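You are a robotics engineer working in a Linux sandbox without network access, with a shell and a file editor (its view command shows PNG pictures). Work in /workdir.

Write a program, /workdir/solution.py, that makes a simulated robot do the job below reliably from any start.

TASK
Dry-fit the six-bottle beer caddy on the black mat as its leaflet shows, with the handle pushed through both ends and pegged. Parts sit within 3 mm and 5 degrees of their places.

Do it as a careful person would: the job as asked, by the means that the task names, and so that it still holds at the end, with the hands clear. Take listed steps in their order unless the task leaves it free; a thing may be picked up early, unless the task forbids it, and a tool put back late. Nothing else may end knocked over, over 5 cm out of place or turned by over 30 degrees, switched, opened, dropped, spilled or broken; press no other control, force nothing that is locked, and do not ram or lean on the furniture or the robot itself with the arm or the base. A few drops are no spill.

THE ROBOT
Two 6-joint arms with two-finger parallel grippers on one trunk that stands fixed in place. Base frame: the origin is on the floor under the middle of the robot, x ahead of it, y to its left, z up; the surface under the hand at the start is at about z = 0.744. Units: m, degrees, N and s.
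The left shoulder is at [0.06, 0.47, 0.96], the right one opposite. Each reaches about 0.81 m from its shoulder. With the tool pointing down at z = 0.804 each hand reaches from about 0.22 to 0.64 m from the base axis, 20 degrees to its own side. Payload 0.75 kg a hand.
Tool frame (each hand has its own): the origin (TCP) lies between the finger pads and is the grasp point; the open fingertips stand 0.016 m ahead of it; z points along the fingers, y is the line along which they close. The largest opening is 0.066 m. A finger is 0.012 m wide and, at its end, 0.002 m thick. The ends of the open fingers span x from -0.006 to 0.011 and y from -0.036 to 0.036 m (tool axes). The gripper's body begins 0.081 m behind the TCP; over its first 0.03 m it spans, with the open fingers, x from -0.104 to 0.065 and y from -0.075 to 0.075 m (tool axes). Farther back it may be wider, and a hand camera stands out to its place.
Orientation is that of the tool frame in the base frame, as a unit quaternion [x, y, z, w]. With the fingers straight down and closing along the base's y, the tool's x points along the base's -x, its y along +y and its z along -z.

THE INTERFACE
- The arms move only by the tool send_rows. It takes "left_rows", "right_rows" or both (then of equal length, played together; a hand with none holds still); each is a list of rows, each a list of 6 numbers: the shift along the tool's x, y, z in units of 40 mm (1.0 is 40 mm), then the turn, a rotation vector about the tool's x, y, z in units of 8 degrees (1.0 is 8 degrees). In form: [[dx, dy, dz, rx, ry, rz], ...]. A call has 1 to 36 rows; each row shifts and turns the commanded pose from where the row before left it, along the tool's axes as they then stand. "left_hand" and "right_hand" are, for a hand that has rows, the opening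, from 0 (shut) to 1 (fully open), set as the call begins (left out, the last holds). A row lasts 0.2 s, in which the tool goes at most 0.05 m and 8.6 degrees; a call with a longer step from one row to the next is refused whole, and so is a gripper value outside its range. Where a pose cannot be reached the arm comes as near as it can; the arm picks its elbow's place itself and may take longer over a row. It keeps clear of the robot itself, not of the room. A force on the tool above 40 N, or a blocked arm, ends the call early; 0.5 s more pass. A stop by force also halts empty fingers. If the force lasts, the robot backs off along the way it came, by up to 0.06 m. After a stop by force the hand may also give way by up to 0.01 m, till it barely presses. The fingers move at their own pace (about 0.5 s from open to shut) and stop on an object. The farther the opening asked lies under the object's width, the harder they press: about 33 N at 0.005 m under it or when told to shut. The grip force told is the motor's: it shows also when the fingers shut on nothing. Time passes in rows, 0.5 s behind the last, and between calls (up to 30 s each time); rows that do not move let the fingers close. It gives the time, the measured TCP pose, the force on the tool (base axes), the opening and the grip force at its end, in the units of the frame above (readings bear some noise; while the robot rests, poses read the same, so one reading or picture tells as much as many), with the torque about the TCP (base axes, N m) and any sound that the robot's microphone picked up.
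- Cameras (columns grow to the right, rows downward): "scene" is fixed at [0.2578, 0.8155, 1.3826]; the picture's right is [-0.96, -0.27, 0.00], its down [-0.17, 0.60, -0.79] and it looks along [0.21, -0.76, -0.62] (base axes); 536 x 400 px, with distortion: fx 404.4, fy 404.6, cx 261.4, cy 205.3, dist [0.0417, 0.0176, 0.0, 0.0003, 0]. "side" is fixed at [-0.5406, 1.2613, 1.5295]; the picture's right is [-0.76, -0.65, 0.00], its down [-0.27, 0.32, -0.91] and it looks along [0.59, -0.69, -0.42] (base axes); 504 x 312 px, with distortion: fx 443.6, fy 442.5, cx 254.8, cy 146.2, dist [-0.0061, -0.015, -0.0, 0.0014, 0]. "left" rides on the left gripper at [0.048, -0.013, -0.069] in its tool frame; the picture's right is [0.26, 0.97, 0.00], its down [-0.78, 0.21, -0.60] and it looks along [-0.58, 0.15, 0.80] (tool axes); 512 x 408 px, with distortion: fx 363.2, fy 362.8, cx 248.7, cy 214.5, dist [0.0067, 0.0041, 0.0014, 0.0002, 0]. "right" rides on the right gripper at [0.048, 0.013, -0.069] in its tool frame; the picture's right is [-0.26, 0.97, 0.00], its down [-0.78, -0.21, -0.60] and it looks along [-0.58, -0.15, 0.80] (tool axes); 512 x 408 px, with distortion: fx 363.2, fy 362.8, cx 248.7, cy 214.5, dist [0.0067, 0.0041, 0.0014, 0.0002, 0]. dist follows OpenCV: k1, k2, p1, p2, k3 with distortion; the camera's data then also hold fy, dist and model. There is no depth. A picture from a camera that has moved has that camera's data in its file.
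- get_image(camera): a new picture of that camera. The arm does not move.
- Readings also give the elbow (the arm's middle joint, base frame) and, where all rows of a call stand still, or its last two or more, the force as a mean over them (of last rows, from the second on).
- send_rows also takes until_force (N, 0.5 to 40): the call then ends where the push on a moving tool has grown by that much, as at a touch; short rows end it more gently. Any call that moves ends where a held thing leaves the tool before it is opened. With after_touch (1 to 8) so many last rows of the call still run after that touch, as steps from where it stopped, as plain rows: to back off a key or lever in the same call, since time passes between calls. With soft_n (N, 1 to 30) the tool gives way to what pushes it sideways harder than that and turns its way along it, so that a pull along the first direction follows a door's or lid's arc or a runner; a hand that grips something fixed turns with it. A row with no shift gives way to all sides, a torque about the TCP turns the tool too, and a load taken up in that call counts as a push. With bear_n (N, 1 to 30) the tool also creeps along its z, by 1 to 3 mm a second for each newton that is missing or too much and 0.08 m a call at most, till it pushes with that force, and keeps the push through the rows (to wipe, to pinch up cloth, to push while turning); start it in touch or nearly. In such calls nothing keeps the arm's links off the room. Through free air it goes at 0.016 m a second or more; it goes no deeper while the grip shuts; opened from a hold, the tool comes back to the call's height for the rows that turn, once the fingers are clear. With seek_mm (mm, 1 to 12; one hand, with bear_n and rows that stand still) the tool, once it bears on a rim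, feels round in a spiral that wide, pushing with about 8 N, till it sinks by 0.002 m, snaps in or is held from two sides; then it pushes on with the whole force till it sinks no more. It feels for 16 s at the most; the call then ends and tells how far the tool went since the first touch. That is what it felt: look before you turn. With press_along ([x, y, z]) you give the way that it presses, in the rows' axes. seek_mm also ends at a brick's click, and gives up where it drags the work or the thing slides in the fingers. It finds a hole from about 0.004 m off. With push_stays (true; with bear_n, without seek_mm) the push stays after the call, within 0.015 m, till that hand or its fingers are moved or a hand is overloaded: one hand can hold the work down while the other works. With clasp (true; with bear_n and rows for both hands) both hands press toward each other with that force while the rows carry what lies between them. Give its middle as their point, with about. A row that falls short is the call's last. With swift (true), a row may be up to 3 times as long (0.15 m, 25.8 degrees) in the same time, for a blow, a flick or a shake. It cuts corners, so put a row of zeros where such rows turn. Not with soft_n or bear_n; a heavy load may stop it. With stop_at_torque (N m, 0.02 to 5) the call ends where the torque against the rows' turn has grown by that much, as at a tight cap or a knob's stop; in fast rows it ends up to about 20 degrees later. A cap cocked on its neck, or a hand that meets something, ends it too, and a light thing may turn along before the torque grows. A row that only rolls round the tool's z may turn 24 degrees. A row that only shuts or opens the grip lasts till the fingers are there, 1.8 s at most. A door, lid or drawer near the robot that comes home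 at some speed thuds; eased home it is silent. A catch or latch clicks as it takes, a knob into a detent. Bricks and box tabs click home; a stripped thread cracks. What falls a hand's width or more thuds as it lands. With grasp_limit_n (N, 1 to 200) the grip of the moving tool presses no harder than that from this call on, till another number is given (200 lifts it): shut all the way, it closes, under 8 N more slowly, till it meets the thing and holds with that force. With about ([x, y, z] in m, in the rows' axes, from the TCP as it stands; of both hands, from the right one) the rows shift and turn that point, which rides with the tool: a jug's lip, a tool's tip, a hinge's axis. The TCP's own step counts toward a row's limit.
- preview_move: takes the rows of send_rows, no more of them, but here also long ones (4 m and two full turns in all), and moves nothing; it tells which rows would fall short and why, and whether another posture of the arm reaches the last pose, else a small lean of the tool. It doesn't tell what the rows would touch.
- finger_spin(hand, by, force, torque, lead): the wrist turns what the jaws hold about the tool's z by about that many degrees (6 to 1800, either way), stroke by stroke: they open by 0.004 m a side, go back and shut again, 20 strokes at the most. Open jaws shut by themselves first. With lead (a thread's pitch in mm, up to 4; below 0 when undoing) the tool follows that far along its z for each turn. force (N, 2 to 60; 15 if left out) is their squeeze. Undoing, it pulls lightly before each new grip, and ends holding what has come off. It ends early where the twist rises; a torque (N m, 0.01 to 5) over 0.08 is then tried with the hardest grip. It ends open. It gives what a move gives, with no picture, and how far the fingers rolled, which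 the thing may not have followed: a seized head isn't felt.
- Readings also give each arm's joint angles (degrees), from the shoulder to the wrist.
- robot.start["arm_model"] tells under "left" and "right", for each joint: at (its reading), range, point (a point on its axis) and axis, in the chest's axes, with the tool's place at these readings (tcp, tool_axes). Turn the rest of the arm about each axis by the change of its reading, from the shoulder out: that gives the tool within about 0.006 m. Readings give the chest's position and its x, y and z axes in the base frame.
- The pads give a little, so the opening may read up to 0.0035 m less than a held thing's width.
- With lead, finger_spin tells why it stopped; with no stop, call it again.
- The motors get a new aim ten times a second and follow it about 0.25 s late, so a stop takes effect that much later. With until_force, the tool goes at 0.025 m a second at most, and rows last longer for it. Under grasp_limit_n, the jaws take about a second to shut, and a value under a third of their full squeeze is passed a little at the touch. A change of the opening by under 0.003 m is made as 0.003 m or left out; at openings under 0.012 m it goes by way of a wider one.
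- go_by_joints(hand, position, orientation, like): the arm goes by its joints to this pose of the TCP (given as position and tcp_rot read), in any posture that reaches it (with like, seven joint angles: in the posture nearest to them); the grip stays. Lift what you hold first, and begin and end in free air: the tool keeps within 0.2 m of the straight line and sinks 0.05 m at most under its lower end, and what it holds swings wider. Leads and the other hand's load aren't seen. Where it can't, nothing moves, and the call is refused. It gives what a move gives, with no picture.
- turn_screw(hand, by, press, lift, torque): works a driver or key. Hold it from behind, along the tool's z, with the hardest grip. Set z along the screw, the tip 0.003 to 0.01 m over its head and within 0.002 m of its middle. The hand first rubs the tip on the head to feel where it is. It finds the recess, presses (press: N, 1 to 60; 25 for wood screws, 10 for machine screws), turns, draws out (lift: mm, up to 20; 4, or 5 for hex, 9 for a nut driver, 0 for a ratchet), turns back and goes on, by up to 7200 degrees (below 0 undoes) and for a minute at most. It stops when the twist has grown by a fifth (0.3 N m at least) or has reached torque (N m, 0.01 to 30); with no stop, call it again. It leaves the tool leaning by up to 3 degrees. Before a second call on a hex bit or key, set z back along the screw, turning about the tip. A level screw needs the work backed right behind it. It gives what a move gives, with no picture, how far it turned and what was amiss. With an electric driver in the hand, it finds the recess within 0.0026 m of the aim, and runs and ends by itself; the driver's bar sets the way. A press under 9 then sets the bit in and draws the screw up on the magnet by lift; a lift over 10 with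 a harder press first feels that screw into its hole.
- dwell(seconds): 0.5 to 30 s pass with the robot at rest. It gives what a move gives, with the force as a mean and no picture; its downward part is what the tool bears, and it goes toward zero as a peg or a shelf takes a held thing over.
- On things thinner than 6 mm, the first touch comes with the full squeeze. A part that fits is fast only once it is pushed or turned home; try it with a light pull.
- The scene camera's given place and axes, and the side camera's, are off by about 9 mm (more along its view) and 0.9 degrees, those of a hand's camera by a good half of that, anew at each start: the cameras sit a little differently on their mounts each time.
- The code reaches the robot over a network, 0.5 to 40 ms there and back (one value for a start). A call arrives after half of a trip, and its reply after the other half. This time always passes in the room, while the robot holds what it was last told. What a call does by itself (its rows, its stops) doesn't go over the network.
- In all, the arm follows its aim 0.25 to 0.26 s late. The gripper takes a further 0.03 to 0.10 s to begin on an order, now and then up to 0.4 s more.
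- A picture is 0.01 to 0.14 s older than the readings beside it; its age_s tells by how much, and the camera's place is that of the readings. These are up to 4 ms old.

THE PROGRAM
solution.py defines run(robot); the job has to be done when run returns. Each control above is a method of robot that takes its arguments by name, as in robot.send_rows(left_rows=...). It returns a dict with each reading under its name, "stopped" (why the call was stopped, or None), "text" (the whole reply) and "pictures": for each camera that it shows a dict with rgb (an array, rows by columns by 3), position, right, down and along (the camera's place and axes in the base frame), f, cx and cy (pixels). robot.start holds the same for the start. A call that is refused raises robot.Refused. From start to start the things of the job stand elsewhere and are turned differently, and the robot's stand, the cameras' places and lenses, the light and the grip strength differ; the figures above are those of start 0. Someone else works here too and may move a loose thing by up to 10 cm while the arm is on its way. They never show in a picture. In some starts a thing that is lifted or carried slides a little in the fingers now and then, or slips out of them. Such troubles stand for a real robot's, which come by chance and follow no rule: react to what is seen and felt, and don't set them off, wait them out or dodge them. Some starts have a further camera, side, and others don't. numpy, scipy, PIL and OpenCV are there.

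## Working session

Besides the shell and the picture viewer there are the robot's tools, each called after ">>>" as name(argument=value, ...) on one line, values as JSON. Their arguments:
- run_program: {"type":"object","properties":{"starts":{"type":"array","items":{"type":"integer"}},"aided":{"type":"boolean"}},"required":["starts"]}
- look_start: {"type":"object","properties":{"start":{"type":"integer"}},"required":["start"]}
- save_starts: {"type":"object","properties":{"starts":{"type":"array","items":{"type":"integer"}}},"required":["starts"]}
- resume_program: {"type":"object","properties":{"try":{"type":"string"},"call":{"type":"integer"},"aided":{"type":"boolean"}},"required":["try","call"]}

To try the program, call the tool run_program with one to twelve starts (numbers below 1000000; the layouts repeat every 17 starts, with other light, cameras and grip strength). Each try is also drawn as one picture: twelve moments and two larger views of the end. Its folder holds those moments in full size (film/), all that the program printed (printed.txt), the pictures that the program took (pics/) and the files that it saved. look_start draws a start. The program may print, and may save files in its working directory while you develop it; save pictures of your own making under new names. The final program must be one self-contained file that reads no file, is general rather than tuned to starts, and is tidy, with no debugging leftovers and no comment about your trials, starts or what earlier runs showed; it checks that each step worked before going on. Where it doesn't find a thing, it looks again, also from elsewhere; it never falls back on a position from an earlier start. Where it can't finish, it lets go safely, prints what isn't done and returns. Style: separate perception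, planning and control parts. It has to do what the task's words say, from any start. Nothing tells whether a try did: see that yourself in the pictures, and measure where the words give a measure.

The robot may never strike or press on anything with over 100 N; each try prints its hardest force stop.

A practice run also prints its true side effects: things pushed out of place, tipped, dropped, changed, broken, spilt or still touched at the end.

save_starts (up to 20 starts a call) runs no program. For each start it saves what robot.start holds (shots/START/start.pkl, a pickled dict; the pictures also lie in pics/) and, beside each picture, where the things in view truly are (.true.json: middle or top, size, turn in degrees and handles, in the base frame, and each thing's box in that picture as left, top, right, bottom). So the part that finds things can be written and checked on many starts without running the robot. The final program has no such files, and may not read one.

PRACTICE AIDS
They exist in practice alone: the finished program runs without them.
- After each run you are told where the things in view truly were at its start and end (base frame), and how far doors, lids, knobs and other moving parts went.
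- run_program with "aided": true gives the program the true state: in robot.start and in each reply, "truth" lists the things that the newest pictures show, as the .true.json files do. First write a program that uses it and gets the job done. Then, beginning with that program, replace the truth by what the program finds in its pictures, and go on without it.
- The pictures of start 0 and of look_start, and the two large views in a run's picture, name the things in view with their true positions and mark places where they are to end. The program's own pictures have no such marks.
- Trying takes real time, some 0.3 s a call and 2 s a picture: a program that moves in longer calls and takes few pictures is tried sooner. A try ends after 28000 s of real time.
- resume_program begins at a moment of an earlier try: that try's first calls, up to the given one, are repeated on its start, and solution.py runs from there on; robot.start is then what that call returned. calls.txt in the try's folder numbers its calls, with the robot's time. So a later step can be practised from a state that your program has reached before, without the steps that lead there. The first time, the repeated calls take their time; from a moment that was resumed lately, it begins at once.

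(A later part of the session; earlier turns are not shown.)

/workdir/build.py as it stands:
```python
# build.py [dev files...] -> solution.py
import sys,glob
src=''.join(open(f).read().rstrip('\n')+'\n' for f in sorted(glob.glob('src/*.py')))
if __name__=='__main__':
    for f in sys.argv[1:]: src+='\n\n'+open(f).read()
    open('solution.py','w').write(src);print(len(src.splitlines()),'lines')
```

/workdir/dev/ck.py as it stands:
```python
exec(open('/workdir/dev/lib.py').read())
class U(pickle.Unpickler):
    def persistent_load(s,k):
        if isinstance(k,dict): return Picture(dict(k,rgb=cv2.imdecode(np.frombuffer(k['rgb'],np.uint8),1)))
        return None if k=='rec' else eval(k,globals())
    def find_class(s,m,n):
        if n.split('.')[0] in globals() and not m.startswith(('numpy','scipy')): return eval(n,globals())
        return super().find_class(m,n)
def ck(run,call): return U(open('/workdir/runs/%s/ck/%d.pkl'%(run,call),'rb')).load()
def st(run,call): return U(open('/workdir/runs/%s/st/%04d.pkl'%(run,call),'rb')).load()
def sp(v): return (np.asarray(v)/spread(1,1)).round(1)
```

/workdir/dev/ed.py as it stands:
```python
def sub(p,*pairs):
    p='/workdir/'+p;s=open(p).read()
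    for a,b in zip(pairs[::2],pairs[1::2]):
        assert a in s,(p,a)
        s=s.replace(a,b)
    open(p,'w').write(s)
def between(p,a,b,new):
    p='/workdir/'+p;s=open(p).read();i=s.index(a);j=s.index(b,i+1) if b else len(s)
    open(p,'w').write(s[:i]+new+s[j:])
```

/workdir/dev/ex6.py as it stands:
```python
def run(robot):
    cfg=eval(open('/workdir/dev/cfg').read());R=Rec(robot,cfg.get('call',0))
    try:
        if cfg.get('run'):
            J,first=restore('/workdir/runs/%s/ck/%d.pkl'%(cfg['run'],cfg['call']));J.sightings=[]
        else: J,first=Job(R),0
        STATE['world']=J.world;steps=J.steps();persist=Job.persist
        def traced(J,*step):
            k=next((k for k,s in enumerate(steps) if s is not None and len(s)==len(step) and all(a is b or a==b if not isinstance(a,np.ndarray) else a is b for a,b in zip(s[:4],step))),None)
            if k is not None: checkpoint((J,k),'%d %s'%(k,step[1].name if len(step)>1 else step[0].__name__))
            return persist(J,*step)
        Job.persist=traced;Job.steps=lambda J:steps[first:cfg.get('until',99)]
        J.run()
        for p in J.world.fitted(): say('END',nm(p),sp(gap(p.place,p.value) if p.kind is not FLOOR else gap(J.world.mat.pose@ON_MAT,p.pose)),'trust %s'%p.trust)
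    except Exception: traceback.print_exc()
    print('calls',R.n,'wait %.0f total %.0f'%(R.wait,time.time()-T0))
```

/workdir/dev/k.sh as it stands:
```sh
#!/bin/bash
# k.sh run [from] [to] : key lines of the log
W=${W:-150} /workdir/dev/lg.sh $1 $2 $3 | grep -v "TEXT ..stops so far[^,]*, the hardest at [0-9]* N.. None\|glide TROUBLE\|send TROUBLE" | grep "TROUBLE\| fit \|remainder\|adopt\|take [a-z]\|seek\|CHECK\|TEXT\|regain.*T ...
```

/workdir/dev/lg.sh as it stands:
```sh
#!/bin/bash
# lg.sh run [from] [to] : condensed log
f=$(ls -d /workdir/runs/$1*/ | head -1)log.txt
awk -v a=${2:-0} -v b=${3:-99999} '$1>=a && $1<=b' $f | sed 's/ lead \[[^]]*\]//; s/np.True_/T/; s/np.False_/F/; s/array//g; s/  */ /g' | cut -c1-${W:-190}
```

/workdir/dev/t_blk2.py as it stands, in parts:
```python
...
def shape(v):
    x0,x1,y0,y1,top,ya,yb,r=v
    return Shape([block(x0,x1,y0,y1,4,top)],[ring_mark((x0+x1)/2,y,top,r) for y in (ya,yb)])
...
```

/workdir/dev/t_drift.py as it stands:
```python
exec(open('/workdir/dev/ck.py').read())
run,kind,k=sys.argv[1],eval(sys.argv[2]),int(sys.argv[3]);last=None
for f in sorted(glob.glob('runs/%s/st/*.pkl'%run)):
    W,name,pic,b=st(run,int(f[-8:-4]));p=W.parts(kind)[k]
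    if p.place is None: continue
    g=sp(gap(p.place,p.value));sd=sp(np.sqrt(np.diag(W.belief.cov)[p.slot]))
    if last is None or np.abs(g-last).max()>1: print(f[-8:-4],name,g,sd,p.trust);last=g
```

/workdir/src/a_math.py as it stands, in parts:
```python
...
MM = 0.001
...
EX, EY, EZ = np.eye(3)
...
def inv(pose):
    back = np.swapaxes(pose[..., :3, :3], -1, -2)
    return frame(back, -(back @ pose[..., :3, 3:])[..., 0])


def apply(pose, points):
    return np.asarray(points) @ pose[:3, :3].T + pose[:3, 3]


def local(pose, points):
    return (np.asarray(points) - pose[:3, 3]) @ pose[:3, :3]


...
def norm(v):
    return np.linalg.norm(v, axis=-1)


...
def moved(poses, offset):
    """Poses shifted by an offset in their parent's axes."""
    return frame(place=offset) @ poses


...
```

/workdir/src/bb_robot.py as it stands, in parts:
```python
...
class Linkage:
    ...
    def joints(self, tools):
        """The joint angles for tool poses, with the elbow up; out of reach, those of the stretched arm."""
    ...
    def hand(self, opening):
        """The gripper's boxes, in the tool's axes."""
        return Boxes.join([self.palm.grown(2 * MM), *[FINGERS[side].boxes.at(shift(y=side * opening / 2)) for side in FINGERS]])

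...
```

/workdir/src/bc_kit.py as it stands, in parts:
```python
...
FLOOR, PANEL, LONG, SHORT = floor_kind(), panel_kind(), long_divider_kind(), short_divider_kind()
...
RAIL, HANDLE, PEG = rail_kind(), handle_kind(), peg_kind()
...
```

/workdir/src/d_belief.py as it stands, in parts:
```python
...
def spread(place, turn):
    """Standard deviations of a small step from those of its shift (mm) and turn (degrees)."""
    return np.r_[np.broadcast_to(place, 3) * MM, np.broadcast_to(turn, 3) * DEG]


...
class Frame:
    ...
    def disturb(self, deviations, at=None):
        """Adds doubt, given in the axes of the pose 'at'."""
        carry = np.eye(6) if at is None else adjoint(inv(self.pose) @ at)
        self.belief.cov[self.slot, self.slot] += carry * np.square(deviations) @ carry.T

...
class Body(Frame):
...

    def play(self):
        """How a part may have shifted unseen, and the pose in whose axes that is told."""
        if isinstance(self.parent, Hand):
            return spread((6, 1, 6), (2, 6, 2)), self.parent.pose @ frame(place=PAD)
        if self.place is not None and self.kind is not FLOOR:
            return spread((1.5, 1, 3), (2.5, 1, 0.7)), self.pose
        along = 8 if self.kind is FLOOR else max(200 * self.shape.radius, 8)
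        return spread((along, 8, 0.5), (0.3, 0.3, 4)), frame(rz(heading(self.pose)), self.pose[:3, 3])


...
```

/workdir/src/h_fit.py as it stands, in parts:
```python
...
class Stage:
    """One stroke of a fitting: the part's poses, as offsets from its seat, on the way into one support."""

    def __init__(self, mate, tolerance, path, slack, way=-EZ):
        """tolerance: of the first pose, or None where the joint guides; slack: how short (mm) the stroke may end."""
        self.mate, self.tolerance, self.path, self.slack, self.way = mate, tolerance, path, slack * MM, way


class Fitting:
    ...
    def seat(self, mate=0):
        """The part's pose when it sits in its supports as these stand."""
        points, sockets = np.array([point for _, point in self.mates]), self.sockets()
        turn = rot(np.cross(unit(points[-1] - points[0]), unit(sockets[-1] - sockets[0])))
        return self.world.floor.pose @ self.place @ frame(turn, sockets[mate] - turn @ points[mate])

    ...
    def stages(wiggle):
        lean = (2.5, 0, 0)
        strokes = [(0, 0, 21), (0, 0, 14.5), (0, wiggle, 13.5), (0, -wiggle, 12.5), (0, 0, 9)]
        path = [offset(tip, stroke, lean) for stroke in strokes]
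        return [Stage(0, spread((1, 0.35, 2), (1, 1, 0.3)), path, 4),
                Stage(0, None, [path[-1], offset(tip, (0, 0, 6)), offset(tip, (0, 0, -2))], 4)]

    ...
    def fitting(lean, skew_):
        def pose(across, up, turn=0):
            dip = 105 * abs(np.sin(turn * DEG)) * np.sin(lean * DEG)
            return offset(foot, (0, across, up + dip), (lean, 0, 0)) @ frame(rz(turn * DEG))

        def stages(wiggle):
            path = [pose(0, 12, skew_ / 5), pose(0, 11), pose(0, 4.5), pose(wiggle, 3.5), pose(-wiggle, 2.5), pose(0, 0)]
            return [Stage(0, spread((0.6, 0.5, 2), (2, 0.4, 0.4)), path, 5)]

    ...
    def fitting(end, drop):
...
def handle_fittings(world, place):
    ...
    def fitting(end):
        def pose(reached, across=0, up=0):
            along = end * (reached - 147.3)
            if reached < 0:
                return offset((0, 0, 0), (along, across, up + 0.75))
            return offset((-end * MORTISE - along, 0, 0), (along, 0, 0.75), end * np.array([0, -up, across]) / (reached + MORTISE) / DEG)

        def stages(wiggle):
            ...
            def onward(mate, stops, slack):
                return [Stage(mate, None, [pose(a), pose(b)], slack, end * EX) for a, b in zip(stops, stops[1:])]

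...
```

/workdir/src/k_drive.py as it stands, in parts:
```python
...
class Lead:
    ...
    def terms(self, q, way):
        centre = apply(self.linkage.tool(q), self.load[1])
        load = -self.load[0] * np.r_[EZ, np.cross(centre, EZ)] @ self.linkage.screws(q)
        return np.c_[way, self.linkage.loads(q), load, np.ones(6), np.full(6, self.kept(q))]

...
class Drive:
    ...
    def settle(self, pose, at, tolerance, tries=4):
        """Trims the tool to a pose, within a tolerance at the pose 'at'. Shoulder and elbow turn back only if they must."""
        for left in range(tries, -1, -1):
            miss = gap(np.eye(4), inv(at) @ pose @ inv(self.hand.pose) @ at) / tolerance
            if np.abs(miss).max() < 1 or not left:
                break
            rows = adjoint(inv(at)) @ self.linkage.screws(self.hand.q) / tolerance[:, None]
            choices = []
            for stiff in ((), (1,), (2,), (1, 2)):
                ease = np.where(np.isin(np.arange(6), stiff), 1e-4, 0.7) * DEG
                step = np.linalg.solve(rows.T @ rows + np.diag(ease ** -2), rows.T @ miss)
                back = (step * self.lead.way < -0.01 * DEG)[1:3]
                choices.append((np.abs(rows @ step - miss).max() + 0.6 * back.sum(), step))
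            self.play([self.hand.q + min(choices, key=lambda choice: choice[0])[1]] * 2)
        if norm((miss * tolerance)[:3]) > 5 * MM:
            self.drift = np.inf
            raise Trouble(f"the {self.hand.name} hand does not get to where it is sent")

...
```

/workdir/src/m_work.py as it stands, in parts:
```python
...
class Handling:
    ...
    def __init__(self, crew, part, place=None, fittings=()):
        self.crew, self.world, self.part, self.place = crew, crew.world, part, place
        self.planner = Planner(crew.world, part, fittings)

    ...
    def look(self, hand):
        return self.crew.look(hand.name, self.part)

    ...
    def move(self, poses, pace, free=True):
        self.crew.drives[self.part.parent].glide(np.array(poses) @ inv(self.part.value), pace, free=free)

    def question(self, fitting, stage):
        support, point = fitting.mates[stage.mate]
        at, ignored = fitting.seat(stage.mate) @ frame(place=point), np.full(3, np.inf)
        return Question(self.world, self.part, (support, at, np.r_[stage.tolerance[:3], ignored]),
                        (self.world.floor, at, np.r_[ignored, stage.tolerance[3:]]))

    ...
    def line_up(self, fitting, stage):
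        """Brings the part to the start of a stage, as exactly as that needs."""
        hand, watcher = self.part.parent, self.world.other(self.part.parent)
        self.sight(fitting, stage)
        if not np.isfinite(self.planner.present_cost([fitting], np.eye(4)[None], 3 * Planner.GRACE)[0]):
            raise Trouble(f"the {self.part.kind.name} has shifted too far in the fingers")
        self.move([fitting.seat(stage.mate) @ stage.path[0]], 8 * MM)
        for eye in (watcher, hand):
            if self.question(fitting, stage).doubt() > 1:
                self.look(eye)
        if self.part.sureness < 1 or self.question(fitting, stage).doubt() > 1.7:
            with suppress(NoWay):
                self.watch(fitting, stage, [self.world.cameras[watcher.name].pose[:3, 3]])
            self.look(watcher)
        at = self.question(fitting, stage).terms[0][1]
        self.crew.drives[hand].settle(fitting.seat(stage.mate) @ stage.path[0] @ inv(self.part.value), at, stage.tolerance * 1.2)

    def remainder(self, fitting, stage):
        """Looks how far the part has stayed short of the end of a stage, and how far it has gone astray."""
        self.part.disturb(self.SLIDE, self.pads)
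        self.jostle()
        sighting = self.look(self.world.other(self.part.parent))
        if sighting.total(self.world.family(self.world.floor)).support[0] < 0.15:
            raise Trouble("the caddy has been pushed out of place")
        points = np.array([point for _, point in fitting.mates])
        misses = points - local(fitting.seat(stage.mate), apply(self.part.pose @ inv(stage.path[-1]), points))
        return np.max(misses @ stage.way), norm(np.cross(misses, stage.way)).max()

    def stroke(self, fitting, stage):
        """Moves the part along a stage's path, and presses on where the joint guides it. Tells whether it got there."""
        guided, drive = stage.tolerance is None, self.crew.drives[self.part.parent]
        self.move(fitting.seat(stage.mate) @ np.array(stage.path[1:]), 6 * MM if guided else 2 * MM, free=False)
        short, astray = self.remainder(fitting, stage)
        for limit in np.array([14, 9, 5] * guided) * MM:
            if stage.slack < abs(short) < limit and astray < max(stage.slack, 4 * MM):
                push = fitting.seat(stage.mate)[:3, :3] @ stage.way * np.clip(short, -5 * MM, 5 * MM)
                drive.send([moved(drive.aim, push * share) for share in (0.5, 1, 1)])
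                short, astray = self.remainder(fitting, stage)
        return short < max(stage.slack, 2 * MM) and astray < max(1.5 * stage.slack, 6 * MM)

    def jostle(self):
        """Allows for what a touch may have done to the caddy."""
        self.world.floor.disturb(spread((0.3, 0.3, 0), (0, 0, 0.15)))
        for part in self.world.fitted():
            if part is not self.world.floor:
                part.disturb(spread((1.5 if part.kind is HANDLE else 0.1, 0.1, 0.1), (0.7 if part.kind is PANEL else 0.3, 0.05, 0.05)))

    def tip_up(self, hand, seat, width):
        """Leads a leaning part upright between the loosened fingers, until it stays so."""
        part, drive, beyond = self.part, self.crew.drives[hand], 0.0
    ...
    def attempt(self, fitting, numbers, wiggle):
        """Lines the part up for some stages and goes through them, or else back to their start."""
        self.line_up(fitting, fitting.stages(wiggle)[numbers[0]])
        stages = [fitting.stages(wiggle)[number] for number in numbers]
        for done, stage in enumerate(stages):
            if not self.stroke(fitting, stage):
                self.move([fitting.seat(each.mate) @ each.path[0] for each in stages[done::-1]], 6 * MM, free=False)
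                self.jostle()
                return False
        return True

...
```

```bash
cd /workdir && python3 dev/t_drift.py 023_start35 SHORT 0 2>&1 | head -30; python3 dev/t_drift.py 023_start35 HANDLE 0 2>&1 | head -30
```

```text
0661 left [ 0.2  1.   0.1  0.5  0.1 -0.4] [0.2 0.2 0.2 0.5 0.1 0.1] [3. 3.]
0735 right [-0.6  4.3 -0.   0.9 -0.1  0.2] [0.3 0.3 0.4 0.2 0.2 0.2] [3. 3.]
0748 right [-0.6  5.5  0.1  1.3 -0.1  0.4] [0.3 0.3 0.4 0.4 0.2 0.1] [3. 3.]
0763 right [-0.7  6.6  0.2  1.6 -0.1  0.5] [0.3 0.2 0.4 0.2 0.3 0.1] [3. 3.]
0880 left [-0.2  7.8  0.4  1.8 -0.3  0.2] [0.3 0.4 0.5 0.3 0.3 0.2] [3. 3.]
0964 right [ 0.   8.1  0.1  3.1 -0.7 -0.2] [0.2 0.2 0.3 0.3 0.2 0.1] [3. 3.]
0897 right [ 5.1 -0.1  0.8  0.  -0.5 -0. ] [1.5 0.5 0.5 1.5 0.3 0.4] [0. 0.]
0900 left [ 1.   0.5  0.5 -0.1 -0.1  0.3] [0.5 0.3 0.4 0.9 0.2 0.2] [3. 3.]
0934 right [ 2.4  0.1  0.8  0.3 -0.3  0.1] [0.2 0.2 0.1 0.6 0.1 0.1] [3. 3.]
0945 right [ 0.9 -0.   0.7  0.4 -0.2  0.1] [1.7 0.2 0.2 0.5 0.1 0.1] [3. 3.]
0947 right [-0.8 -0.1  0.6  0.4 -0.2  0. ] [1.7 0.3 0.2 0.6 0.1 0.1] [3. 3.]
0950 right [-2.9 -0.2  0.6  0.6 -0.1 -0. ] [1.7 0.3 0.2 0.6 0.1 0.1] [3. 3.]
0964 right [-0.8 -0.2  0.5  0.5 -0.2 -0.1] [0.3 0.2 0.2 0.5 0.1 0.1] [3. 3.]
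0976 right [-2.3  0.2  0.1 -0.4 -0.4 -0.2] [1.5 0.2 0.2 0.5 0.1 0.1] [3. 3.]
```

```bash
cd /workdir && rm -rf src_bak_ctx8 && cp -r src src_bak_ctx8 && cat > /tmp/e1.py <<'EOF'
exec(open('/workdir/dev/ed.py').read())
sub('src/k_drive.py',
"self.play([self.hand.q + min(choices, key=lambda choice: choice[0])[1]] * 2)",
"self.play([self.linkage.joints(self.hand.pose) + min(choices, key=lambda choice: choice[0])[1]] * 2)")
sub('src/h_fit.py',
'''    def __init__(self, mate, tolerance, path, slack, way=-EZ):
        """tolerance: of the first pose, or None where the joint guides; slack: how short (mm) the stroke may end."""
        self.mate, self.tolerance, self.path, self.slack, self.way = mate, tolerance, path, slack * MM, way
''','''    def __init__(self, mate, tolerance, path, slack, way=-EZ, play=4):
        """tolerance: of the first pose, or None where the joint guides; slack, play: how far (mm) the stroke may end short, aside."""
        self.mate, self.tolerance, self.path, self.way = mate, tolerance, path, way
        self.slack, self.play = slack * MM, play * MM
''',
"return [Stage(mate, None, [pose(a), pose(b)], slack, end * EX) for a, b in zip(stops, stops[1:])]",
"return [Stage(mate, None, [pose(a), pose(b)], slack, end * EX, 9) for a, b in zip(stops, stops[1:])]")
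sub('src/m_work.py',
'''        points = np.array([point for _, point in fitting.mates])
        misses = points - local(fitting.seat(stage.mate), apply(self.part.pose @ inv(stage.path[-1]), points))
''','''        points = np.clip(local(stage.path[-1], np.array([point for _, point in fitting.mates])), self.part.shape.low, self.part.shape.high)
        misses = apply(stage.path[-1], points) - local(fitting.seat(stage.mate), apply(self.part.pose, points))
''',
"if stage.slack < abs(short) < limit and astray < max(stage.slack, 4 * MM):","if stage.slack < abs(short) < limit and astray < stage.play:",
"return short < max(stage.slack, 2 * MM) and astray < max(1.5 * stage.slack, 6 * MM)","return short < max(stage.slack, 2 * MM) and astray < 1.5 * stage.play",
'''        at = self.question(fitting, stage).terms[0][1]
        self.crew.drives[hand].settle(fitting.seat(stage.mate) @ stage.path[0] @ inv(self.part.value), at, stage.tolerance * 1.2)
''','''        for again in (True, True, False):
            at, before = self.question(fitting, stage).terms[0][1], hand.pose
            self.crew.drives[hand].settle(fitting.seat(stage.mate) @ stage.path[0] @ inv(self.part.value), at, stage.tolerance * 1.2)
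            if not again or norm(apply(hand.pose @ inv(before), at[:3, 3]) - at[:3, 3]) < 1.5 * MM:
                return
            self.look(watcher)
''',
'''                self.move([fitting.seat(each.mate) @ each.path[0] for each in stages[done::-1]], 6 * MM, free=False)
''','''                starts = [fitting.seat(each.mate) @ each.path[0] for each in stages[done::-1]]
                self.move([*starts, moved(starts[-1], -4 * MM * fitting.seat()[:3, :3] @ stage.way)], 6 * MM, free=False)
''',
'''                part.disturb(spread((1.5 if part.kind is HANDLE else 0.1, 0.1, 0.1), (0.7 if part.kind is PANEL else 0.3, 0.05, 0.05)))
''','''                part.disturb(spread((1.5 if part.kind is HANDLE else 0.1, 0.1, 0.1), (0.7 if part.kind is PANEL else 0.3, 0.05, 0.05)))
                if part is not self.part:
                    part.confine()
''')
sub('src/d_belief.py',
'''    def play(self):
        """How a part may have shifted unseen''','''    def confine(self):
        """The joints keep a fitted part near its place."""
        off = local(self.place, self.value[:3, 3]) * [self.kind is not HANDLE, 1, 0]
        self.value = moved(self.value, self.place[:3, :3] @ (np.clip(off, -1.8 * MM, 1.8 * MM) - off))

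    def play(self):
        """How a part may have shifted unseen''')
EOF
python3 /tmp/e1.py && cat src/a_math.py | sed -n 1,123p
```

```text
from contextlib import contextmanager, suppress
from functools import cached_property

import cv2
import numpy as np
from scipy.spatial import cKDTree
from scipy.spatial.transform import Rotation

MM = 0.001
DEG = np.pi / 180
HANDS = ("left", "right")
EX, EY, EZ = np.eye(3)


# ---------------------------------------------------------------- rigid motions

def rot(vector):
    return cv2.Rodrigues(np.asarray(vector, float))[0]


def rotvec(matrix):
    return Rotation.from_matrix(matrix[..., :3, :3]).as_rotvec()


def spin(axis, angles):
    """Turns about one of the three axes."""
    i, j = (axis + 1) % 3, (axis + 2) % 3
    out = np.zeros(np.shape(angles) + (3, 3))
    out[..., axis, axis] = 1
    out[..., i, i] = out[..., j, j] = np.cos(angles)
    out[..., j, i] = np.sin(angles)
    out[..., i, j] = -out[..., j, i]
    return out


def rx(angles):
    return spin(0, angles)


def ry(angles):
    return spin(1, angles)


def rz(angles):
    return spin(2, angles)


def frame(turn=np.eye(3), place=(0, 0, 0)):
    pose = np.zeros(np.broadcast_shapes(np.shape(turn)[:-2], np.shape(place)[:-1]) + (4, 4))
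    pose[..., :3, :3], pose[..., :3, 3], pose[..., 3, 3] = turn, place, 1
    return pose


def shift(x=0.0, y=0.0, z=0.0):
    return frame(place=(x, y, z))


def inv(pose):
    back = np.swapaxes(pose[..., :3, :3], -1, -2)
    return frame(back, -(back @ pose[..., :3, 3:])[..., 0])


def apply(pose, points):
    return np.asarray(points) @ pose[:3, :3].T + pose[:3, 3]


def local(pose, points):
    return (np.asarray(points) - pose[:3, 3]) @ pose[:3, :3]


def unit(v):
    v = np.asarray(v, float)
    return v / np.maximum(np.linalg.norm(v, axis=-1, keepdims=True), 1e-12)


def norm(v):
    return np.linalg.norm(v, axis=-1)


def skew(v):
    return np.array([[0, -v[2], v[1]], [v[2], 0, -v[0]], [-v[1], v[0], 0]])


def twist(step):
    """The pose of a small step (shift, rotation vector)."""
    return frame(rot(step[3:]), step[:3])


def gap(a, b):
    """The step (shift, rotation vector), in a's axes, that leads from pose a to pose b."""
    d = inv(a) @ b
    return np.r_[d[:3, 3], rotvec(d)]


def blend(a, b, share):
    return a @ twist(gap(a, b) * share)


def about(point, turn):
    """The motion that turns space about a point."""
    return frame(turn, point - turn @ point)


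def adjoint(pose):
    """Carries a small step from the axes of a pose into those of its parent."""
    out = np.zeros((6, 6))
    out[:3, :3] = out[3:, 3:] = pose[:3, :3]
    out[:3, 3:] = skew(pose[:3, 3]) @ pose[:3, :3]
    return out


def moved(poses, offset):
    """Poses shifted by an offset in their parent's axes."""
    return frame(place=offset) @ poses


def grid(*values):
    """Every combination of the values, as one flat array for each."""
    return [column.ravel() for column in np.meshgrid(*values, indexing="ij")]


def heading(pose):
    return np.arctan2(pose[1, 0], pose[0, 0])
```

```bash
cd /workdir && echo "dict()" > dev/cfg && python3 build.py dev/trace.py dev/ex6.py && python3 -c "import ast;ast.parse(open('solution.py').read())"
```

```text
3248 lines
```

>>> run_program(starts=[44,52])

```text
start 44: the program ran to its end; ended at 2127 s after 1195 calls; force stops 0; side effects: none; picture: runs/024_start44/film.png
truly, at the start (base frame, m): caddy floor middle [0.552, -0.002, 0.751], turned -90.0 degrees; end panel middle [0.505, -0.332, 0.874], turned 0.0 degrees; pale slat middle [0.419, 0.395, 0.763], turned 0.0 degrees; red slat middle [0.419, 0.227, 0.763], turned 0.0 degrees; pale slat middle [0.419, 0.311, 0.763], turned 0.0 degrees; top rail middle [0.347, -0.002, 0.757], turned -90.0 degrees; short divider middle [0.505, -0.207, 0.781], turned 0.0 degrees; handle peg middle [0.522, 0.423, 0.766], turned 19.0 degrees; end panel middle [0.505, -0.395, 0.874], turned 0.0 degrees; pale slat middle [0.419, 0.353, 0.763], turned 0.0 degrees; red slat middle [0.419, 0.185, 0.763], turned 0.0 degrees; pale slat middle [0.419, 0.269, 0.763], turned 0.0 degrees; top rail middle [0.406, 0.002, 0.757], turned -85.0 degrees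; short divider middle [0.505, -0.267, 0.781], turned 0.0 degrees; handle peg middle [0.639, 0.206, 0.766], turned -126.0 degrees; long divider middle [0.335, -0.292, 0.786], turned -90.0 degrees
truly, at the end (base frame, m): caddy floor middle [0.551, -0.002, 0.751], turned -93.0 degrees; end panel middle [0.544, -0.114, 0.872], turned -3.0 degrees; pale slat middle [0.476, 0.002, 0.837], turned 87.0 degrees; red slat middle [0.475, 0.002, 0.811], turned 87.0 degrees; pale slat middle [0.475, 0.002, 0.785], turned 87.0 degrees; top rail middle [0.466, 0.003, 0.856], turned -93.0 degrees; short divider middle [0.548, -0.038, 0.795], turned -4.0 degrees; handle peg middle [0.542, -0.153, 0.984], turned -82.0 degrees; end panel middle [0.558, 0.109, 0.872], turned 177.0 degrees; pale slat middle [0.627, -0.007, 0.837], turned 87.0 degrees; red slat middle [0.627, -0.007, 0.811], turned 87.0 degrees; pale slat middle [0.627, -0.007, 0.785], turned 87.0 degrees; top rail middle [0.635, -0.007, 0.856], turned -93.0 degrees; short divider middle [0.553, 0.034, 0.795], turned -3.0 degrees; handle peg middle [0.592, 0.607, 0.747], turned 167.0 degrees; long divider middle [0.551, -0.003, 0.792], turned 87.0 degrees
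Trouble: the pale slat does not go in
Trouble: the pale slat slipped out of the left hand
Trouble: the pale slat cannot be looked at
Trouble: no pale slat was found
Trouble: the handle does not go in
Trouble: the handle does not go in
Trouble: the peg does not go in
Trouble: the peg does not go in
Trouble: the peg does not go in
Trouble: the peg does not sit in its place
Trouble: no way was found to bring the peg into its place
Trouble: no way was found to bring the peg into its place
Trouble: no way was found to bring the peg into its place
Trouble: no way was found to bring the peg into its place
Trouble: no way was found to bring the peg into its place
Trouble: no way was found to bring the peg into its place
Giving up: too many tries have failed
Not done: one peg is not fitted; one short divider sits 2.6 mm and 5.1 degrees off; one handle sits 21.1 mm and 0.6 degrees off
calls 1195 wait 1178 total 1690

start 52: the program ran to its end; ended at 1494 s after 868 calls; force stops 0; side effects: none; picture: runs/024_start52/film.png
truly, at the start (base frame, m): caddy floor middle [0.552, -0.002, 0.751], turned -90.0 degrees; end panel middle [0.505, -0.332, 0.874], turned 0.0 degrees; pale slat middle [0.419, 0.395, 0.763], turned 0.0 degrees; red slat middle [0.419, 0.226, 0.763], turned 0.0 degrees; pale slat middle [0.419, 0.311, 0.763], turned 0.0 degrees; top rail middle [0.354, -0.009, 0.757], turned -90.0 degrees; short divider middle [0.505, -0.207, 0.781], turned 0.0 degrees; handle peg middle [0.552, 0.271, 0.77], turned 124.0 degrees; end panel middle [0.505, -0.396, 0.874], turned 0.0 degrees; pale slat middle [0.419, 0.353, 0.763], turned 0.0 degrees; red slat middle [0.419, 0.185, 0.763], turned 0.0 degrees; pale slat middle [0.647, 0.291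, 0.753], turned -90.0 degrees; top rail middle [0.412, -0.002, 0.757], turned -90.0 degrees; short divider middle [0.505, -0.267, 0.781], turned 0.0 degrees; handle peg middle [0.576, 0.362, 0.77], turned -61.0 degrees; long divider middle [0.335, -0.293, 0.786], turned -90.0 degrees
truly, at the end (base frame, m): caddy floor middle [0.552, -0.003, 0.751], turned -93.0 degrees; end panel middle [0.546, -0.115, 0.872], turned -3.0 degrees; pale slat middle [0.476, 0.001, 0.837], turned -93.0 degrees; red slat middle [0.476, 0.001, 0.811], turned 87.0 degrees; pale slat middle [0.476, 0.001, 0.785], turned 87.0 degrees; top rail middle [0.468, 0.001, 0.855], turned -93.0 degrees; short divider middle [0.55, -0.039, 0.795], turned -3.0 degrees; handle peg middle [0.545, -0.13, 0.984], turned 42.0 degrees; end panel middle [0.558, 0.109, 0.872], turned 177.0 degrees; pale slat middle [0.628, -0.007, 0.837], turned 87.0 degrees; red slat middle [0.628, -0.007, 0.811], turned -93.0 degrees; pale slat middle [0.628, -0.007, 0.785], turned -93.0 degrees; top rail middle [0.637, -0.008, 0.855], turned -93.0 degrees; short divider middle [0.555, 0.033, 0.795], turned -3.0 degrees; handle peg middle [0.559, 0.124, 0.984], turned -103.0 degrees; long divider middle [0.552, -0.003, 0.792], turned 87.0 degrees
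Trouble: the pale slat does not go in
Trouble: the pale slat slipped out of the left hand
Trouble: the pale slat is not where it was
Trouble: the left hand does not get to where it is sent
Trouble: the pale slat has shifted too far in the fingers
Trouble: the right hand does not get to where it is sent
The caddy is assembled.
calls 868 wait 782 total 1080
```

View /workdir/runs/024_start52/film.png

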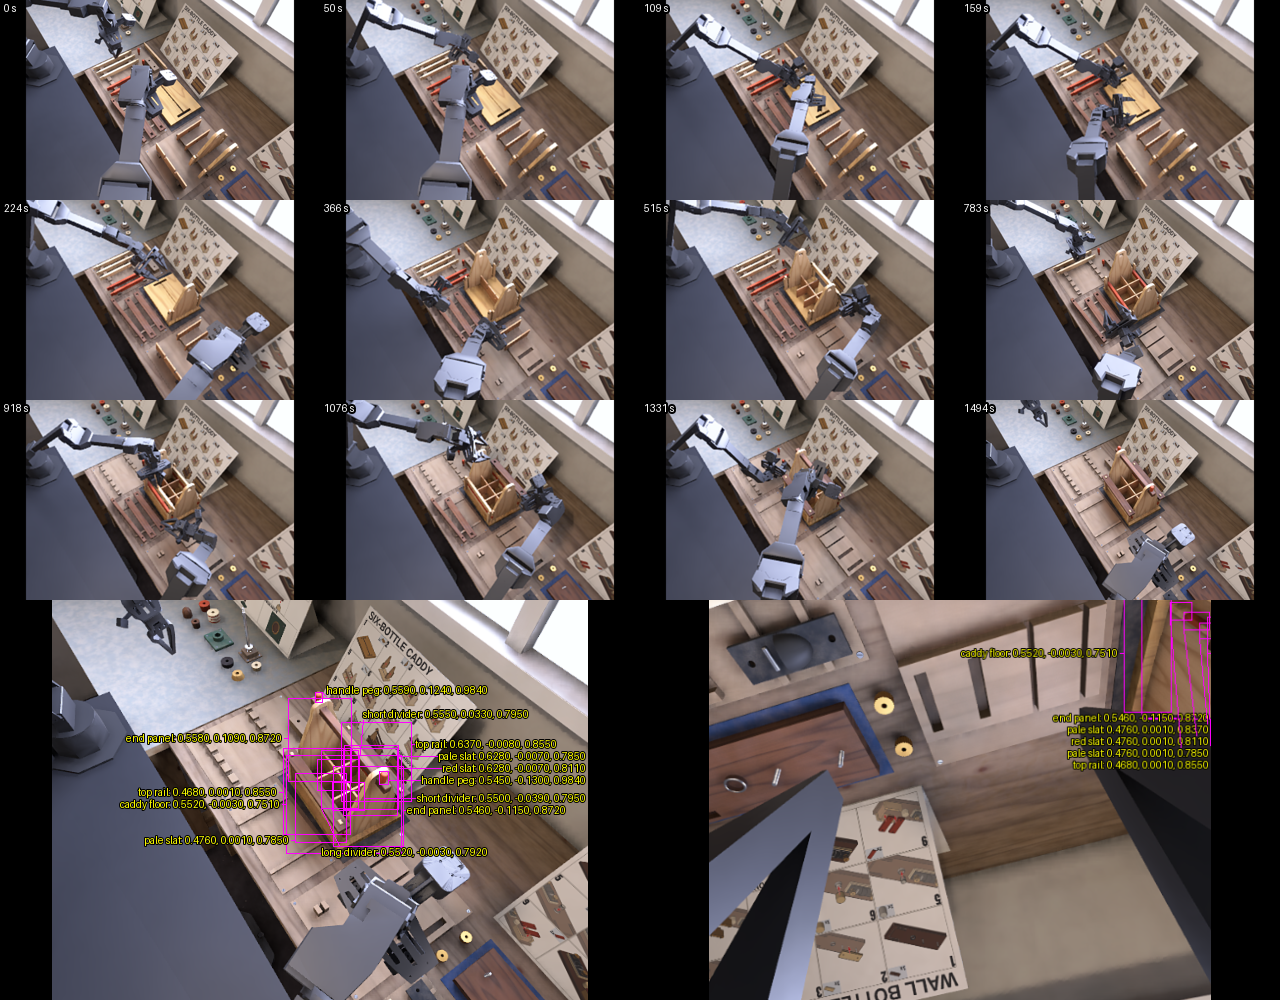

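```bash
cd /workdir && dev/k.sh 024_start44 | cut -c1-140 | awk '$1>=640' | head -230
```

```text
642 regain -> ('end_panel0', True)
642 regain -> ('handle0', True)
642 regain -> ('floor0', True)
642 regain -> ('handle0', True)
657 rem 12.8 a 2.6 off [12.8 1.5 -0.7 0.1 -0.4 -0.2]
670 rem 12.5 a 5.1 off [12.5 2.7 -2.3 0.1 -0.8 0. ]
683 rem 12.6 a 6.7 off [12.5 2.8 -3.1 0.2 -1.1 -0. ]
703 rem 9.8 a 0.5 off [ 9.8 0.9 0.5 0.3 -0.1 0.2]
705 fit TROUBLE the handle does not go in
706 fit handle0 f0.0 right c[137. 0. -1.] tilt 18 head 80 q[ 30. 42. 41. 14. 85. 126.] cost 0.9
718 rem 1.6 a 1.7 off [ 1.6 0.4 -1.5 -0. 0. -0.1]
720 rem 1.7 a 1.5 off [ 1.7 -0.1 -1.3 -0.4 0. -0.4]
722 rem 1.9 a 3.0 off [ 1.9 0.4 -1.7 -0.2 -0.2 -0.6]
724 rem 0.8 a 8.9 off [ 0.7 2.4 -4.3 0.1 -1.3 -0.8]
726 rem 6.7 a 11.5 off [ 6.6 3. -5.4 -0.3 -1.9 -0.9]
728 rem 6.9 a 11.6 off [ 6.8 3.2 -5.9 -0. -1.7 -0.8]
749 rem 10.0 a 15.0 off [ 9.7 2.1 -7.2 0. -3. -0. ]
751 regain -> ('end_panel1', True)
753 regain -> ('end_panel1', True)
753 regain -> ('floor0', True)
759 regain -> ('end_panel1', True)
763 regain -> ('handle0', True)
769 rem 10.0 a 16.8 off [ 9.6 1.7 -6.9 0.1 -3.9 0.1]
785 regain -> ('end_panel1', True)
785 regain -> ('handle0', True)
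791 rem 8.0 a 17.2 off [ 7.5 0.8 -7. -0.1 -4. -0.1]
795 regain -> ('handle0', True)
801 regain -> ('end_panel1', True)
801 regain -> ('floor0', True)
806 regain -> ('end_panel1', True)
812 rem 8.3 a 6.6 off [ 8.2 -0.2 2.8 0.1 1.3 1. ]
815 fit TROUBLE the handle does not go in
816 fit handle0 f0.0 right c[137. 0. -1.] tilt 43 head 84 q[ 21. 31. 70. 43. 64. 100.] cost 0.8
842 rem 0.5 a 2.9 off [ 0.5 0.7 -1.7 0.1 -0.3 -0.2]
844 rem 0.3 a 3.4 off [ 0.3 -1.3 -0.2 -0. 1. 0.4]
846 rem 3.8 a 0.5 off [ 3.8 0. -0.9 0.3 0.2 0. ]
848 rem 2.9 a 3.9 off [ 2.9 1.2 -2.7 0. -0.2 -0.4]
850 rem 0.9 a 5.8 off [ 0.9 1.6 -3.2 -0.4 -0.6 -0.6]
852 rem 0.4 a 3.6 off [ 0.4 2. -2.8 0.3 0.2 0.1]
866 rem 9.3 a 4.9 off [ 9.2 -0. -2.7 0.1 -0.9 -0.1]
882 rem 7.7 a 1.3 off [ 7.7 1.1 -0.1 0.3 -0.2 -0. ]
890 rem 3.3 a 2.0 off [ 3.3 0.4 -0.9 0.1 -0.3 -0.2]
892 rem 3.0 a 2.8 off [ 3. 1.2 -1.2 0.3 -0.5 -0.1]
894 rem -5.2 a 2.3 off [-5.2 0.7 -1.5 -0.2 -0.2 -0.3]
896 rem -6.0 a 2.8 off [-6. 0.9 -1.9 -0.1 -0.2 -0.3]
898 rem -6.2 a 3.0 off [-6.2 1.1 -2.3 0. -0.1 -0.3]
901 fit -> (([-4.1, 0.8, 0.5, -0. , -0.3, -0.1]), 'floor', ([ 0.1, -1.8, 0.3, 0.4, 0.3, -3.3]))
901 adopt -> ('handle0', T, ([-4.1, 0.8, 0.5, -0. , -0.3, -0.1]))
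901 CHECKPOINT 16 peg 901
901 take peg0 left c[ 0. 0. 19.] tilt 74 head 40 q[ 29. 45. 113. -104. 67. 158.] cost 5.3
908 fit peg0 f1.0 left c[ 0. -0. 18.] tilt 75 head -64 q[ 47. 53. 39. 54. 21. -57.] cost 3.0
916 regain -> ('end_panel0', True)
916 regain -> ('floor0', True)
931 rem 5.9 a 1.9 off [ 1.7 0.3 5.9 0.2 -0.5 -0. ]
936 regain -> ('end_panel0', True)
936 regain -> ('floor0', True)
946 rem -0.8 a 1.4 off [-0.5 0.4 -0.8 -2.1 1.9 0.1]
948 rem 4.5 a 0.6 off [-0.1 -0.1 4.4 -1. 0.3 0.3]
950 rem -0.3 a 0.5 off [ 0.4 0.1 -0.3 -1.2 1. 0.2]
952 rem -3.7 a 0.4 off [ 0.1 0.6 -3.7 -0.4 0.4 0.2]
955 regain -> ('peg0', True)
955 fit -> (([-2.7, -1.1, 0.4, 1. , 0.3, -0.1]), 'floor', ([ 0.3, -2.3, 0.4, 0.4, 0.2, -3.5]))
957 adopt -> ('peg0', T, ([-0.2, 0.4, 1.6, -2.7, 2. , 0. ]))
957 CHECKPOINT 17 peg 957
957 take peg1 left c[ 0. 0. 19.] tilt 61 head -4 q[ 33. 50. 85. -116. 28. 134.] cost 0.2
965 fit peg1 f0.1 left c[-0. -0. 19.] tilt 60 head -94 q[ 18. 41. 54. 60. 76. -88.] cost 0.1
979 rem 9.1 a 2.1 off [ 1.7 -0. 9.1 0.5 -0.9 0.2]
987 rem 9.6 a 3.4 off [ 3. -0.3 9.6 0.6 -0.9 0.1]
1003 rem 8.9 a 3.5 off [ 2.5 0.1 8.9 -0.1 -2.1 0.3]
1018 rem 8.4 a 1.5 off [ 0.8 0.3 8.4 0.3 -1.4 0.4]
1020 fit TROUBLE the peg does not go in
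1021 fit peg1 f0.1 left c[ 2. 0. 19.] tilt 61 head -94 q[ 17. 42. 54. 62. 76. -89.] cost 0.1
1038 rem 8.6 a 2.7 off [ 2. -0.9 8.6 0.1 -1.1 0.3]
1053 rem 9.7 a 3.2 off [ 2.5 -0.5 9.7 0.2 -1.5 0.5]
1067 rem 8.2 a 1.6 off [ 1. 0.6 8.2 0.6 -0.8 0.2]
1077 rem 8.8 a 2.6 off [ 2.1 0.2 8.8 0.6 -0.9 0.2]
1079 fit TROUBLE the peg does not go in
1080 fit peg1 f0.1 left c[ 2. 0. 19.] tilt 61 head -79 q[ 19. 31. 72. 64. 57. -88.] cost 0.1
1098 rem 9.0 a 2.2 off [ 1.3 0.9 9. 1.1 -0.9 0.2]
1115 rem 9.6 a 3.2 off [ 2.5 1.2 9.6 0.8 -0.6 0.4]
1120 regain -> ('peg1', True)
1131 rem 9.0 a 2.0 off [ 1.5 -0.8 9. 0.4 -1. -0.3]
1141 rem 9.7 a 3.9 off [ 3.2 0.8 9.7 0.4 -1.3 -0.1]
1143 fit TROUBLE the peg does not go in
1144 fit peg1 f0.1 left c[ 1. 0. 19.] tilt 63 head -60 q[ 23. 22. 89. 73. 34. -90.] cost 0.1
1166 rem -0.7 a 2.3 off [-1.7 1.4 -0.7 -0.1 0.5 0.4]
1168 rem 0.2 a 1.6 off [-0.2 1.5 0.2 0.2 -0. 0.3]
1170 rem 0.4 a 2.7 off [-2. 1.7 0.4 0.7 -0.5 0.1]
1171 TEXT ['heard: thud'] None
1174 fit -> (([-21.7, 1.6, -0.4, 0. , -0. , 0. ]), 'floor', ([-0.4, -0.9, 0.4, 0.4, 0.2, -3.2]))
1177 adopt -> ('peg1', False, ([-21.7, 1.6, -0.4, 0. , -0. , 0. ]))
1177 seek peg1
1181 regain -> ('end_panel1', True)
1193 seek -> (False, '[586. 589. 746.] x[ 0.84 -0.52 0.14] z[-0.14 0.04 0.99]')
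1193 plan TROUBLE no way was found to bring the peg into its place
1193 plan TROUBLE no way was found to bring the peg into its place
1193 plan TROUBLE no way was found to bring the peg into its place
1193 plan TROUBLE no way was found to bring the peg into its place
1193 plan TROUBLE no way was found to bring the peg into its place
1193 plan TROUBLE no way was found to bring the peg into its place
1195 END floor0 [ 0.1 -1.8 0.4 0.4 0.2 -3.4] trust [3. 2.17]
1195 END end_panel0 [ 0.3 -0.4 1.3 -0.3 0.1 0.1] trust [3. 3.]
1195 END end_panel1 [ 0.1 -0.4 0.1 -0.1 0.1 -0.1] trust [3. 3.]
1195 END long_divider0 [ 0.6 0.2 0.1 -0.3 -0.3 -0. ] trust [3. 2.59]
1195 END short_divider0 [-0.6 -0.3 0.9 0.1 -0.1 -0.6] trust [3. 3.]
1195 END short_divider1 [ 0.8 0.5 -0.1 5. -0.8 0.4] trust [-0.32 2.69]
1195 END red_slat0 [ 0.2 0.9 0.8 -0.1 -0.2 -0. ] trust [3. 3.]
1195 END red_slat1 [-0.4 0.1 1.4 -1.2 -0.2 0.4] trust [3. 3.]
1195 END pale_slat0 [ 0.1 0.6 0.6 -1.3 -0.5 -0.2] trust [3. 3.]
1195 END pale_slat1 [-0.3 -0.1 1.9 0.4 -0.2 0.5] trust [2.4 3. ]
1195 END pale_slat2 [ 0.4 0.9 0.6 3.7 -0. 0.3] trust [3. 3.]
1195 END pale_slat3 [-0.9 0.5 0.6 0.2 -0.1 -0.1] trust [3. 2.21]
1195 END top_rail0 [-0.1 1. 0.2 -0.4 -0.2 0. ] trust [3. 3.]
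1195 END top_rail1 [-0.4 0.2 0.7 -0.2 -0.4 0. ] trust [3. 3.]
1195 END handle0 [-21.1 1.3 0.3 -0.5 -0.3 -0.2] trust [ 3. -1.]
1195 END peg0 [ 0.1 0.4 1.9 -2.4 2.2 -0.2] trust [ 0.34 -1. ]
```

```bash
cd /workdir && ls runs/024_start44/ov | awk -F_ '$1>=895 && $1<=1005' | tr '\n' ' '; cat mont.py | head -20; W=260 dev/lg.sh 024_start44 950 980
```

```text
0896_left.jpg 0898_left.jpg 0901_left.jpg 0903_left.jpg 0905_left.jpg 0913_right.jpg 0915_right.jpg 0916_left.jpg 0916_regain.jpg 0918_right.jpg 0923_right.jpg 0928_right.jpg 0931_right.jpg 0933_right.jpg 0935_right.jpg 0936_left.jpg 0936_regain.jpg 0938_right.jpg 0943_right.jpg 0946_right.jpg 0948_right.jpg 0950_right.jpg 0952_right.jpg 0955_regain.jpg 0955_right.jpg 0957_right.jpg 0960_left.jpg 0962_left.jpg 0962_regain.jpg 0969_right.jpg 0971_right.jpg 0972_left.jpg 0977_right.jpg 0979_right.jpg 0981_right.jpg 0983_right.jpg 0984_left.jpg 0987_right.jpg 0989_right.jpg 0991_right.jpg 0992_left.jpg 0995_right.jpg 1000_right.jpg 1003_right.jpg import sys,cv2,numpy as np,os
# mont.py out cols scale files...
out=sys.argv[1];cols=int(sys.argv[2]);s=float(sys.argv[3]);fs=sys.argv[4:]
ims=[]
for f in fs:
    im=cv2.imread(f); im=cv2.resize(im,None,fx=s,fy=s,interpolation=cv2.INTER_CUBIC if s>1 else cv2.INTER_AREA)
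    cv2.putText(im,os.path.basename(f)[:-4],(4,16),0,0.55,(0,255,0),1); ims.append(im)
H=max(i.shape[0] for i in ims);W=max(i.shape[1] for i in ims)
rows=-(-len(ims)//cols); c=np.zeros((rows*H,cols*W,3),np.uint8)
for k,i in enumerate(ims): c[k//cols*H:k//cols*H+i.shape[0],k%cols*W:k%cols*W+i.shape[1]]=i
cv2.imwrite(out,c)
 950 1382 look -> right floor0 270/0.64 end_panel0 791/0.54 end_panel1 307/0.64 red_slat1 93/0.47 pale_slat1 80/0.30 pale_slat3 71/0.43 top_rail0 134/0.66 top_rail1 272/0.39 handle0 351/0.33! peg0 203/0.61 | inhand [ 0.7 -0.1 -0.7 -1. -4.4 0.9]
 950 1382 remainder -> -0.3 of 3.0 astray 0.5 off [ 0.4 0.1 -0.3 -1.2 1. 0.2]
 950 1382 stroke -> True
 950 1382 stroke 
 951 1383 glide -> left err [ 0.5 0.4 -3.9] 0.5 F [ 16. -16. -10.] w 13.2
 952 1384 look -> right floor0 317/0.63 end_panel0 748/0.51 end_panel1 307/0.63 red_slat1 93/0.44 pale_slat1 80/0.36 pale_slat3 82/0.47 top_rail0 134/0.62 top_rail1 272/0.43 handle0 297/0.44 peg0 177/0.62 | inhand [ 0.8 -0.1 -1.1 -1.1 -4.5 1.1]
 952 1384 remainder -> -3.7 of 4.0 astray 0.4 off [ 0.1 0.6 -3.7 -0.4 0.4 0.2]
 952 1384 stroke -> True
 953 1385 grip -> left F [ 10. -11. -9.] w 43.2
 954 1386 glide -> left err [-0.1 0.1 -1.6] 0.3 F [ 14. -14. -5.] w 43.2
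 955 1387 regain -> ('peg0', True)
 955 1387 look -> right floor0 328/0.66 end_panel0 808/0.55 end_panel1 348/0.64 red_slat1 93/0.55 pale_slat1 80/0.36 pale_slat3 82/0.39 top_rail0 134/0.65 top_rail1 272/0.39 handle0 342/0.45 peg0 226/0.37
 955 1387 fit -> (([-2.7, -1.1, 0.4, 1. , 0.3, -0.1]), 'floor', ([ 0.3, -2.3, 0.4, 0.4, 0.2, -3.5]))
 955 1387 inspect peg0 trust [0.5 0.5]
 955 1387 best -> right promise 0.84
 956 1388 travel -> 3 corners q[ 15. 38. 98. 122. 83. 40.] right err [ 0.3 1. -1.1] 0.3 F [12. 3. -9.] w 66.0
 957 1389 look -> right end_panel0 711/0.49 end_panel1 156/0.57 top_rail0 106/0.61 top_rail1 339/0.50 handle0 184/0.44 peg0 290/0.50
 957 1389 inspect -> trust [2.94 0.9 ]
 957 1389 adopt -> ('peg0', T, ([-0.2, 0.4, 1.6, -2.7, 2. , 0. ]))
 957 1389 CHECKPOINT 17 peg 957
 957 1390 plan -> [('left', 0.2)]
 957 1390 take peg1 left c[ 0. 0. 19.] tilt 61 head -4 q[ 33. 50. 85. -116. 28. 134.] cost 0.2
 959 1393 travel -> 5 corners q[ 33. 39. 87. -98. 25. 114.] left err [-0.1 -0.8 -2.1] 0.2 F [14. -9. -7.] w 43.2
 960 1393 look -> left 
 961 1394 glide -> left err [ 0.5 -1.4 3.1] 0.5 F [-5. 2. 4.] w 43.2
 962 1395 regain -> ('peg1', False)
 962 1395 look -> left peg1 413/0.57!
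 963 1395 glide -> left err [-0.4 0.3 0.1] 0.2 F [-8. 5. 6.] w 43.2
 963 1395 settle [-0.2 -0.3 0.4 0.1 -0.2 -0.1]
 963 1395 settle -> [-0.2 -0.3 0.4 0.1 -0.2 -0.1]
 964 1396 grip -> left F [-7. 4. 6.] w 13.2
 964 1396 take -> [-0.2 -0. -0.3 0. -0. 0. ]
 965 1396 glide -> left err [-0.7 0.5 -3.1] 0.3 F [ 12. -6. -10.] w 13.2
 965 1396 plan -> [('left', 0.1)]
 965 1396 fit peg1 fitting 0.1 left c[-0. -0. 19.] tilt 60 head -94 q[ 18. 41. 54. 60. 76. -88.] cost 0.1
 966 1399 travel -> 3 corners q[ 18. 41. 44. 58. 81. -80.] left err [-1.6 -0.9 4.8] 0.8 F [17. -4. 4.] w 13.2
 966 1399 line_up 
 966 1400 best -> right promise 3.83
 968 1406 travel -> 4 corners q[ 59. 45. 65. -123. 35. -87.] right err [ 0.2 -0.3 0.2] 0.4 F [ -7. -13. 4.] w 66.0
 969 1407 look -> right end_panel1 887/0.61 red_slat0 182/0.65 pale_slat0 134/0.61 pale_slat2 244/0.69 top_rail0 492/0.67 handle0 465/0.68 peg1 285/0.70 | inhand [-0. 0. 0.1 0.1 -1. -0. ]
 970 1408 glide -> left err [-0. -0.9 -2.4] 0.4 F [ 3. -1. 4.] w 13.5
 971 1409 look -> right end_panel1 886/0.61 red_slat0 183/0.70 pale_slat0 134/0.53 pale_slat2 233/0.69! top_rail0 482/0.68 handle0 444/0.72 peg1 259/0.64 | inhand [ 0.2 0.1 0.1 0.3 -1.2 -0.6]
 972 1409 look -> left end_panel0 302/0.65 end_panel1 492/0.28 peg1 498/0.65 | inhand [-0.4 0. 0.9 -0. -0.7 0.1]
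 972 1409 settle [-0.8 1.4 2.4 0.3 -0. 0.3]
 976 1411 settle -> [-0. -0.2 1.1 0.3 0.6 -0.1]
 977 1412 look -> right end_panel1 891/0.60 red_slat0 183/0.68 pale_slat0 135/0.48 pale_slat2 234/0.67! top_rail0 483/0.67 handle0 446/0.65 peg1 255/0.61 | inhand [-0.4 0. 0.8 -0.1 -0.9 -0. ]
 977 1412 settle [ 0.1 -0.3 0.7 0.1 0.4 0. ]
 977 1412 settle -> [ 0.1 -0.3 0.7 0.1 0.4 0. ]
 977 1412 line_up -> doubt 1.50
 977 1412 stroke 
 978 1417 glide -> left err [-0.3 -1. 9.1] 1.3 F [ 7. -1. 10.] w 13.5
 979 1417 look -> right end_panel1 854/0.60 red_slat0 165/0.69 pale_slat0 135/0.55 pale_slat2 234/0.72 top_rail0 450/0.69 handle0 456/0.62 peg1 253/0.65 | inhand [-0.3 0.1 0.4 0.1 -1.2 -0.5]
 979 1417 remainder -> 9.1 of 4.0 astray 2.1 off [ 1.7 -0. 9.1 0.5 -0.9 0.2]
 979 1417 stroke -> False
 980 1419 glide -> left err [-0.5 0.1 0.4] 0.3 F [-20. 5. -3.] w 13.5
 980 1419 line_up 
 980 1419 best -> right promise 2.53
```

```bash
cd /workdir && o=runs/024_start44/ov; python3 mont.py v/a.jpg 3 0.6 $o/0898_left.jpg $o/0901_left.jpg $o/0915_right.jpg $o/0943_right.jpg $o/0955_right.jpg $o/0957_right.jpg $o/0969_right.jpg $o/0972_left.jpg $o/0979_right.jpg
```

```text
(no output)
```

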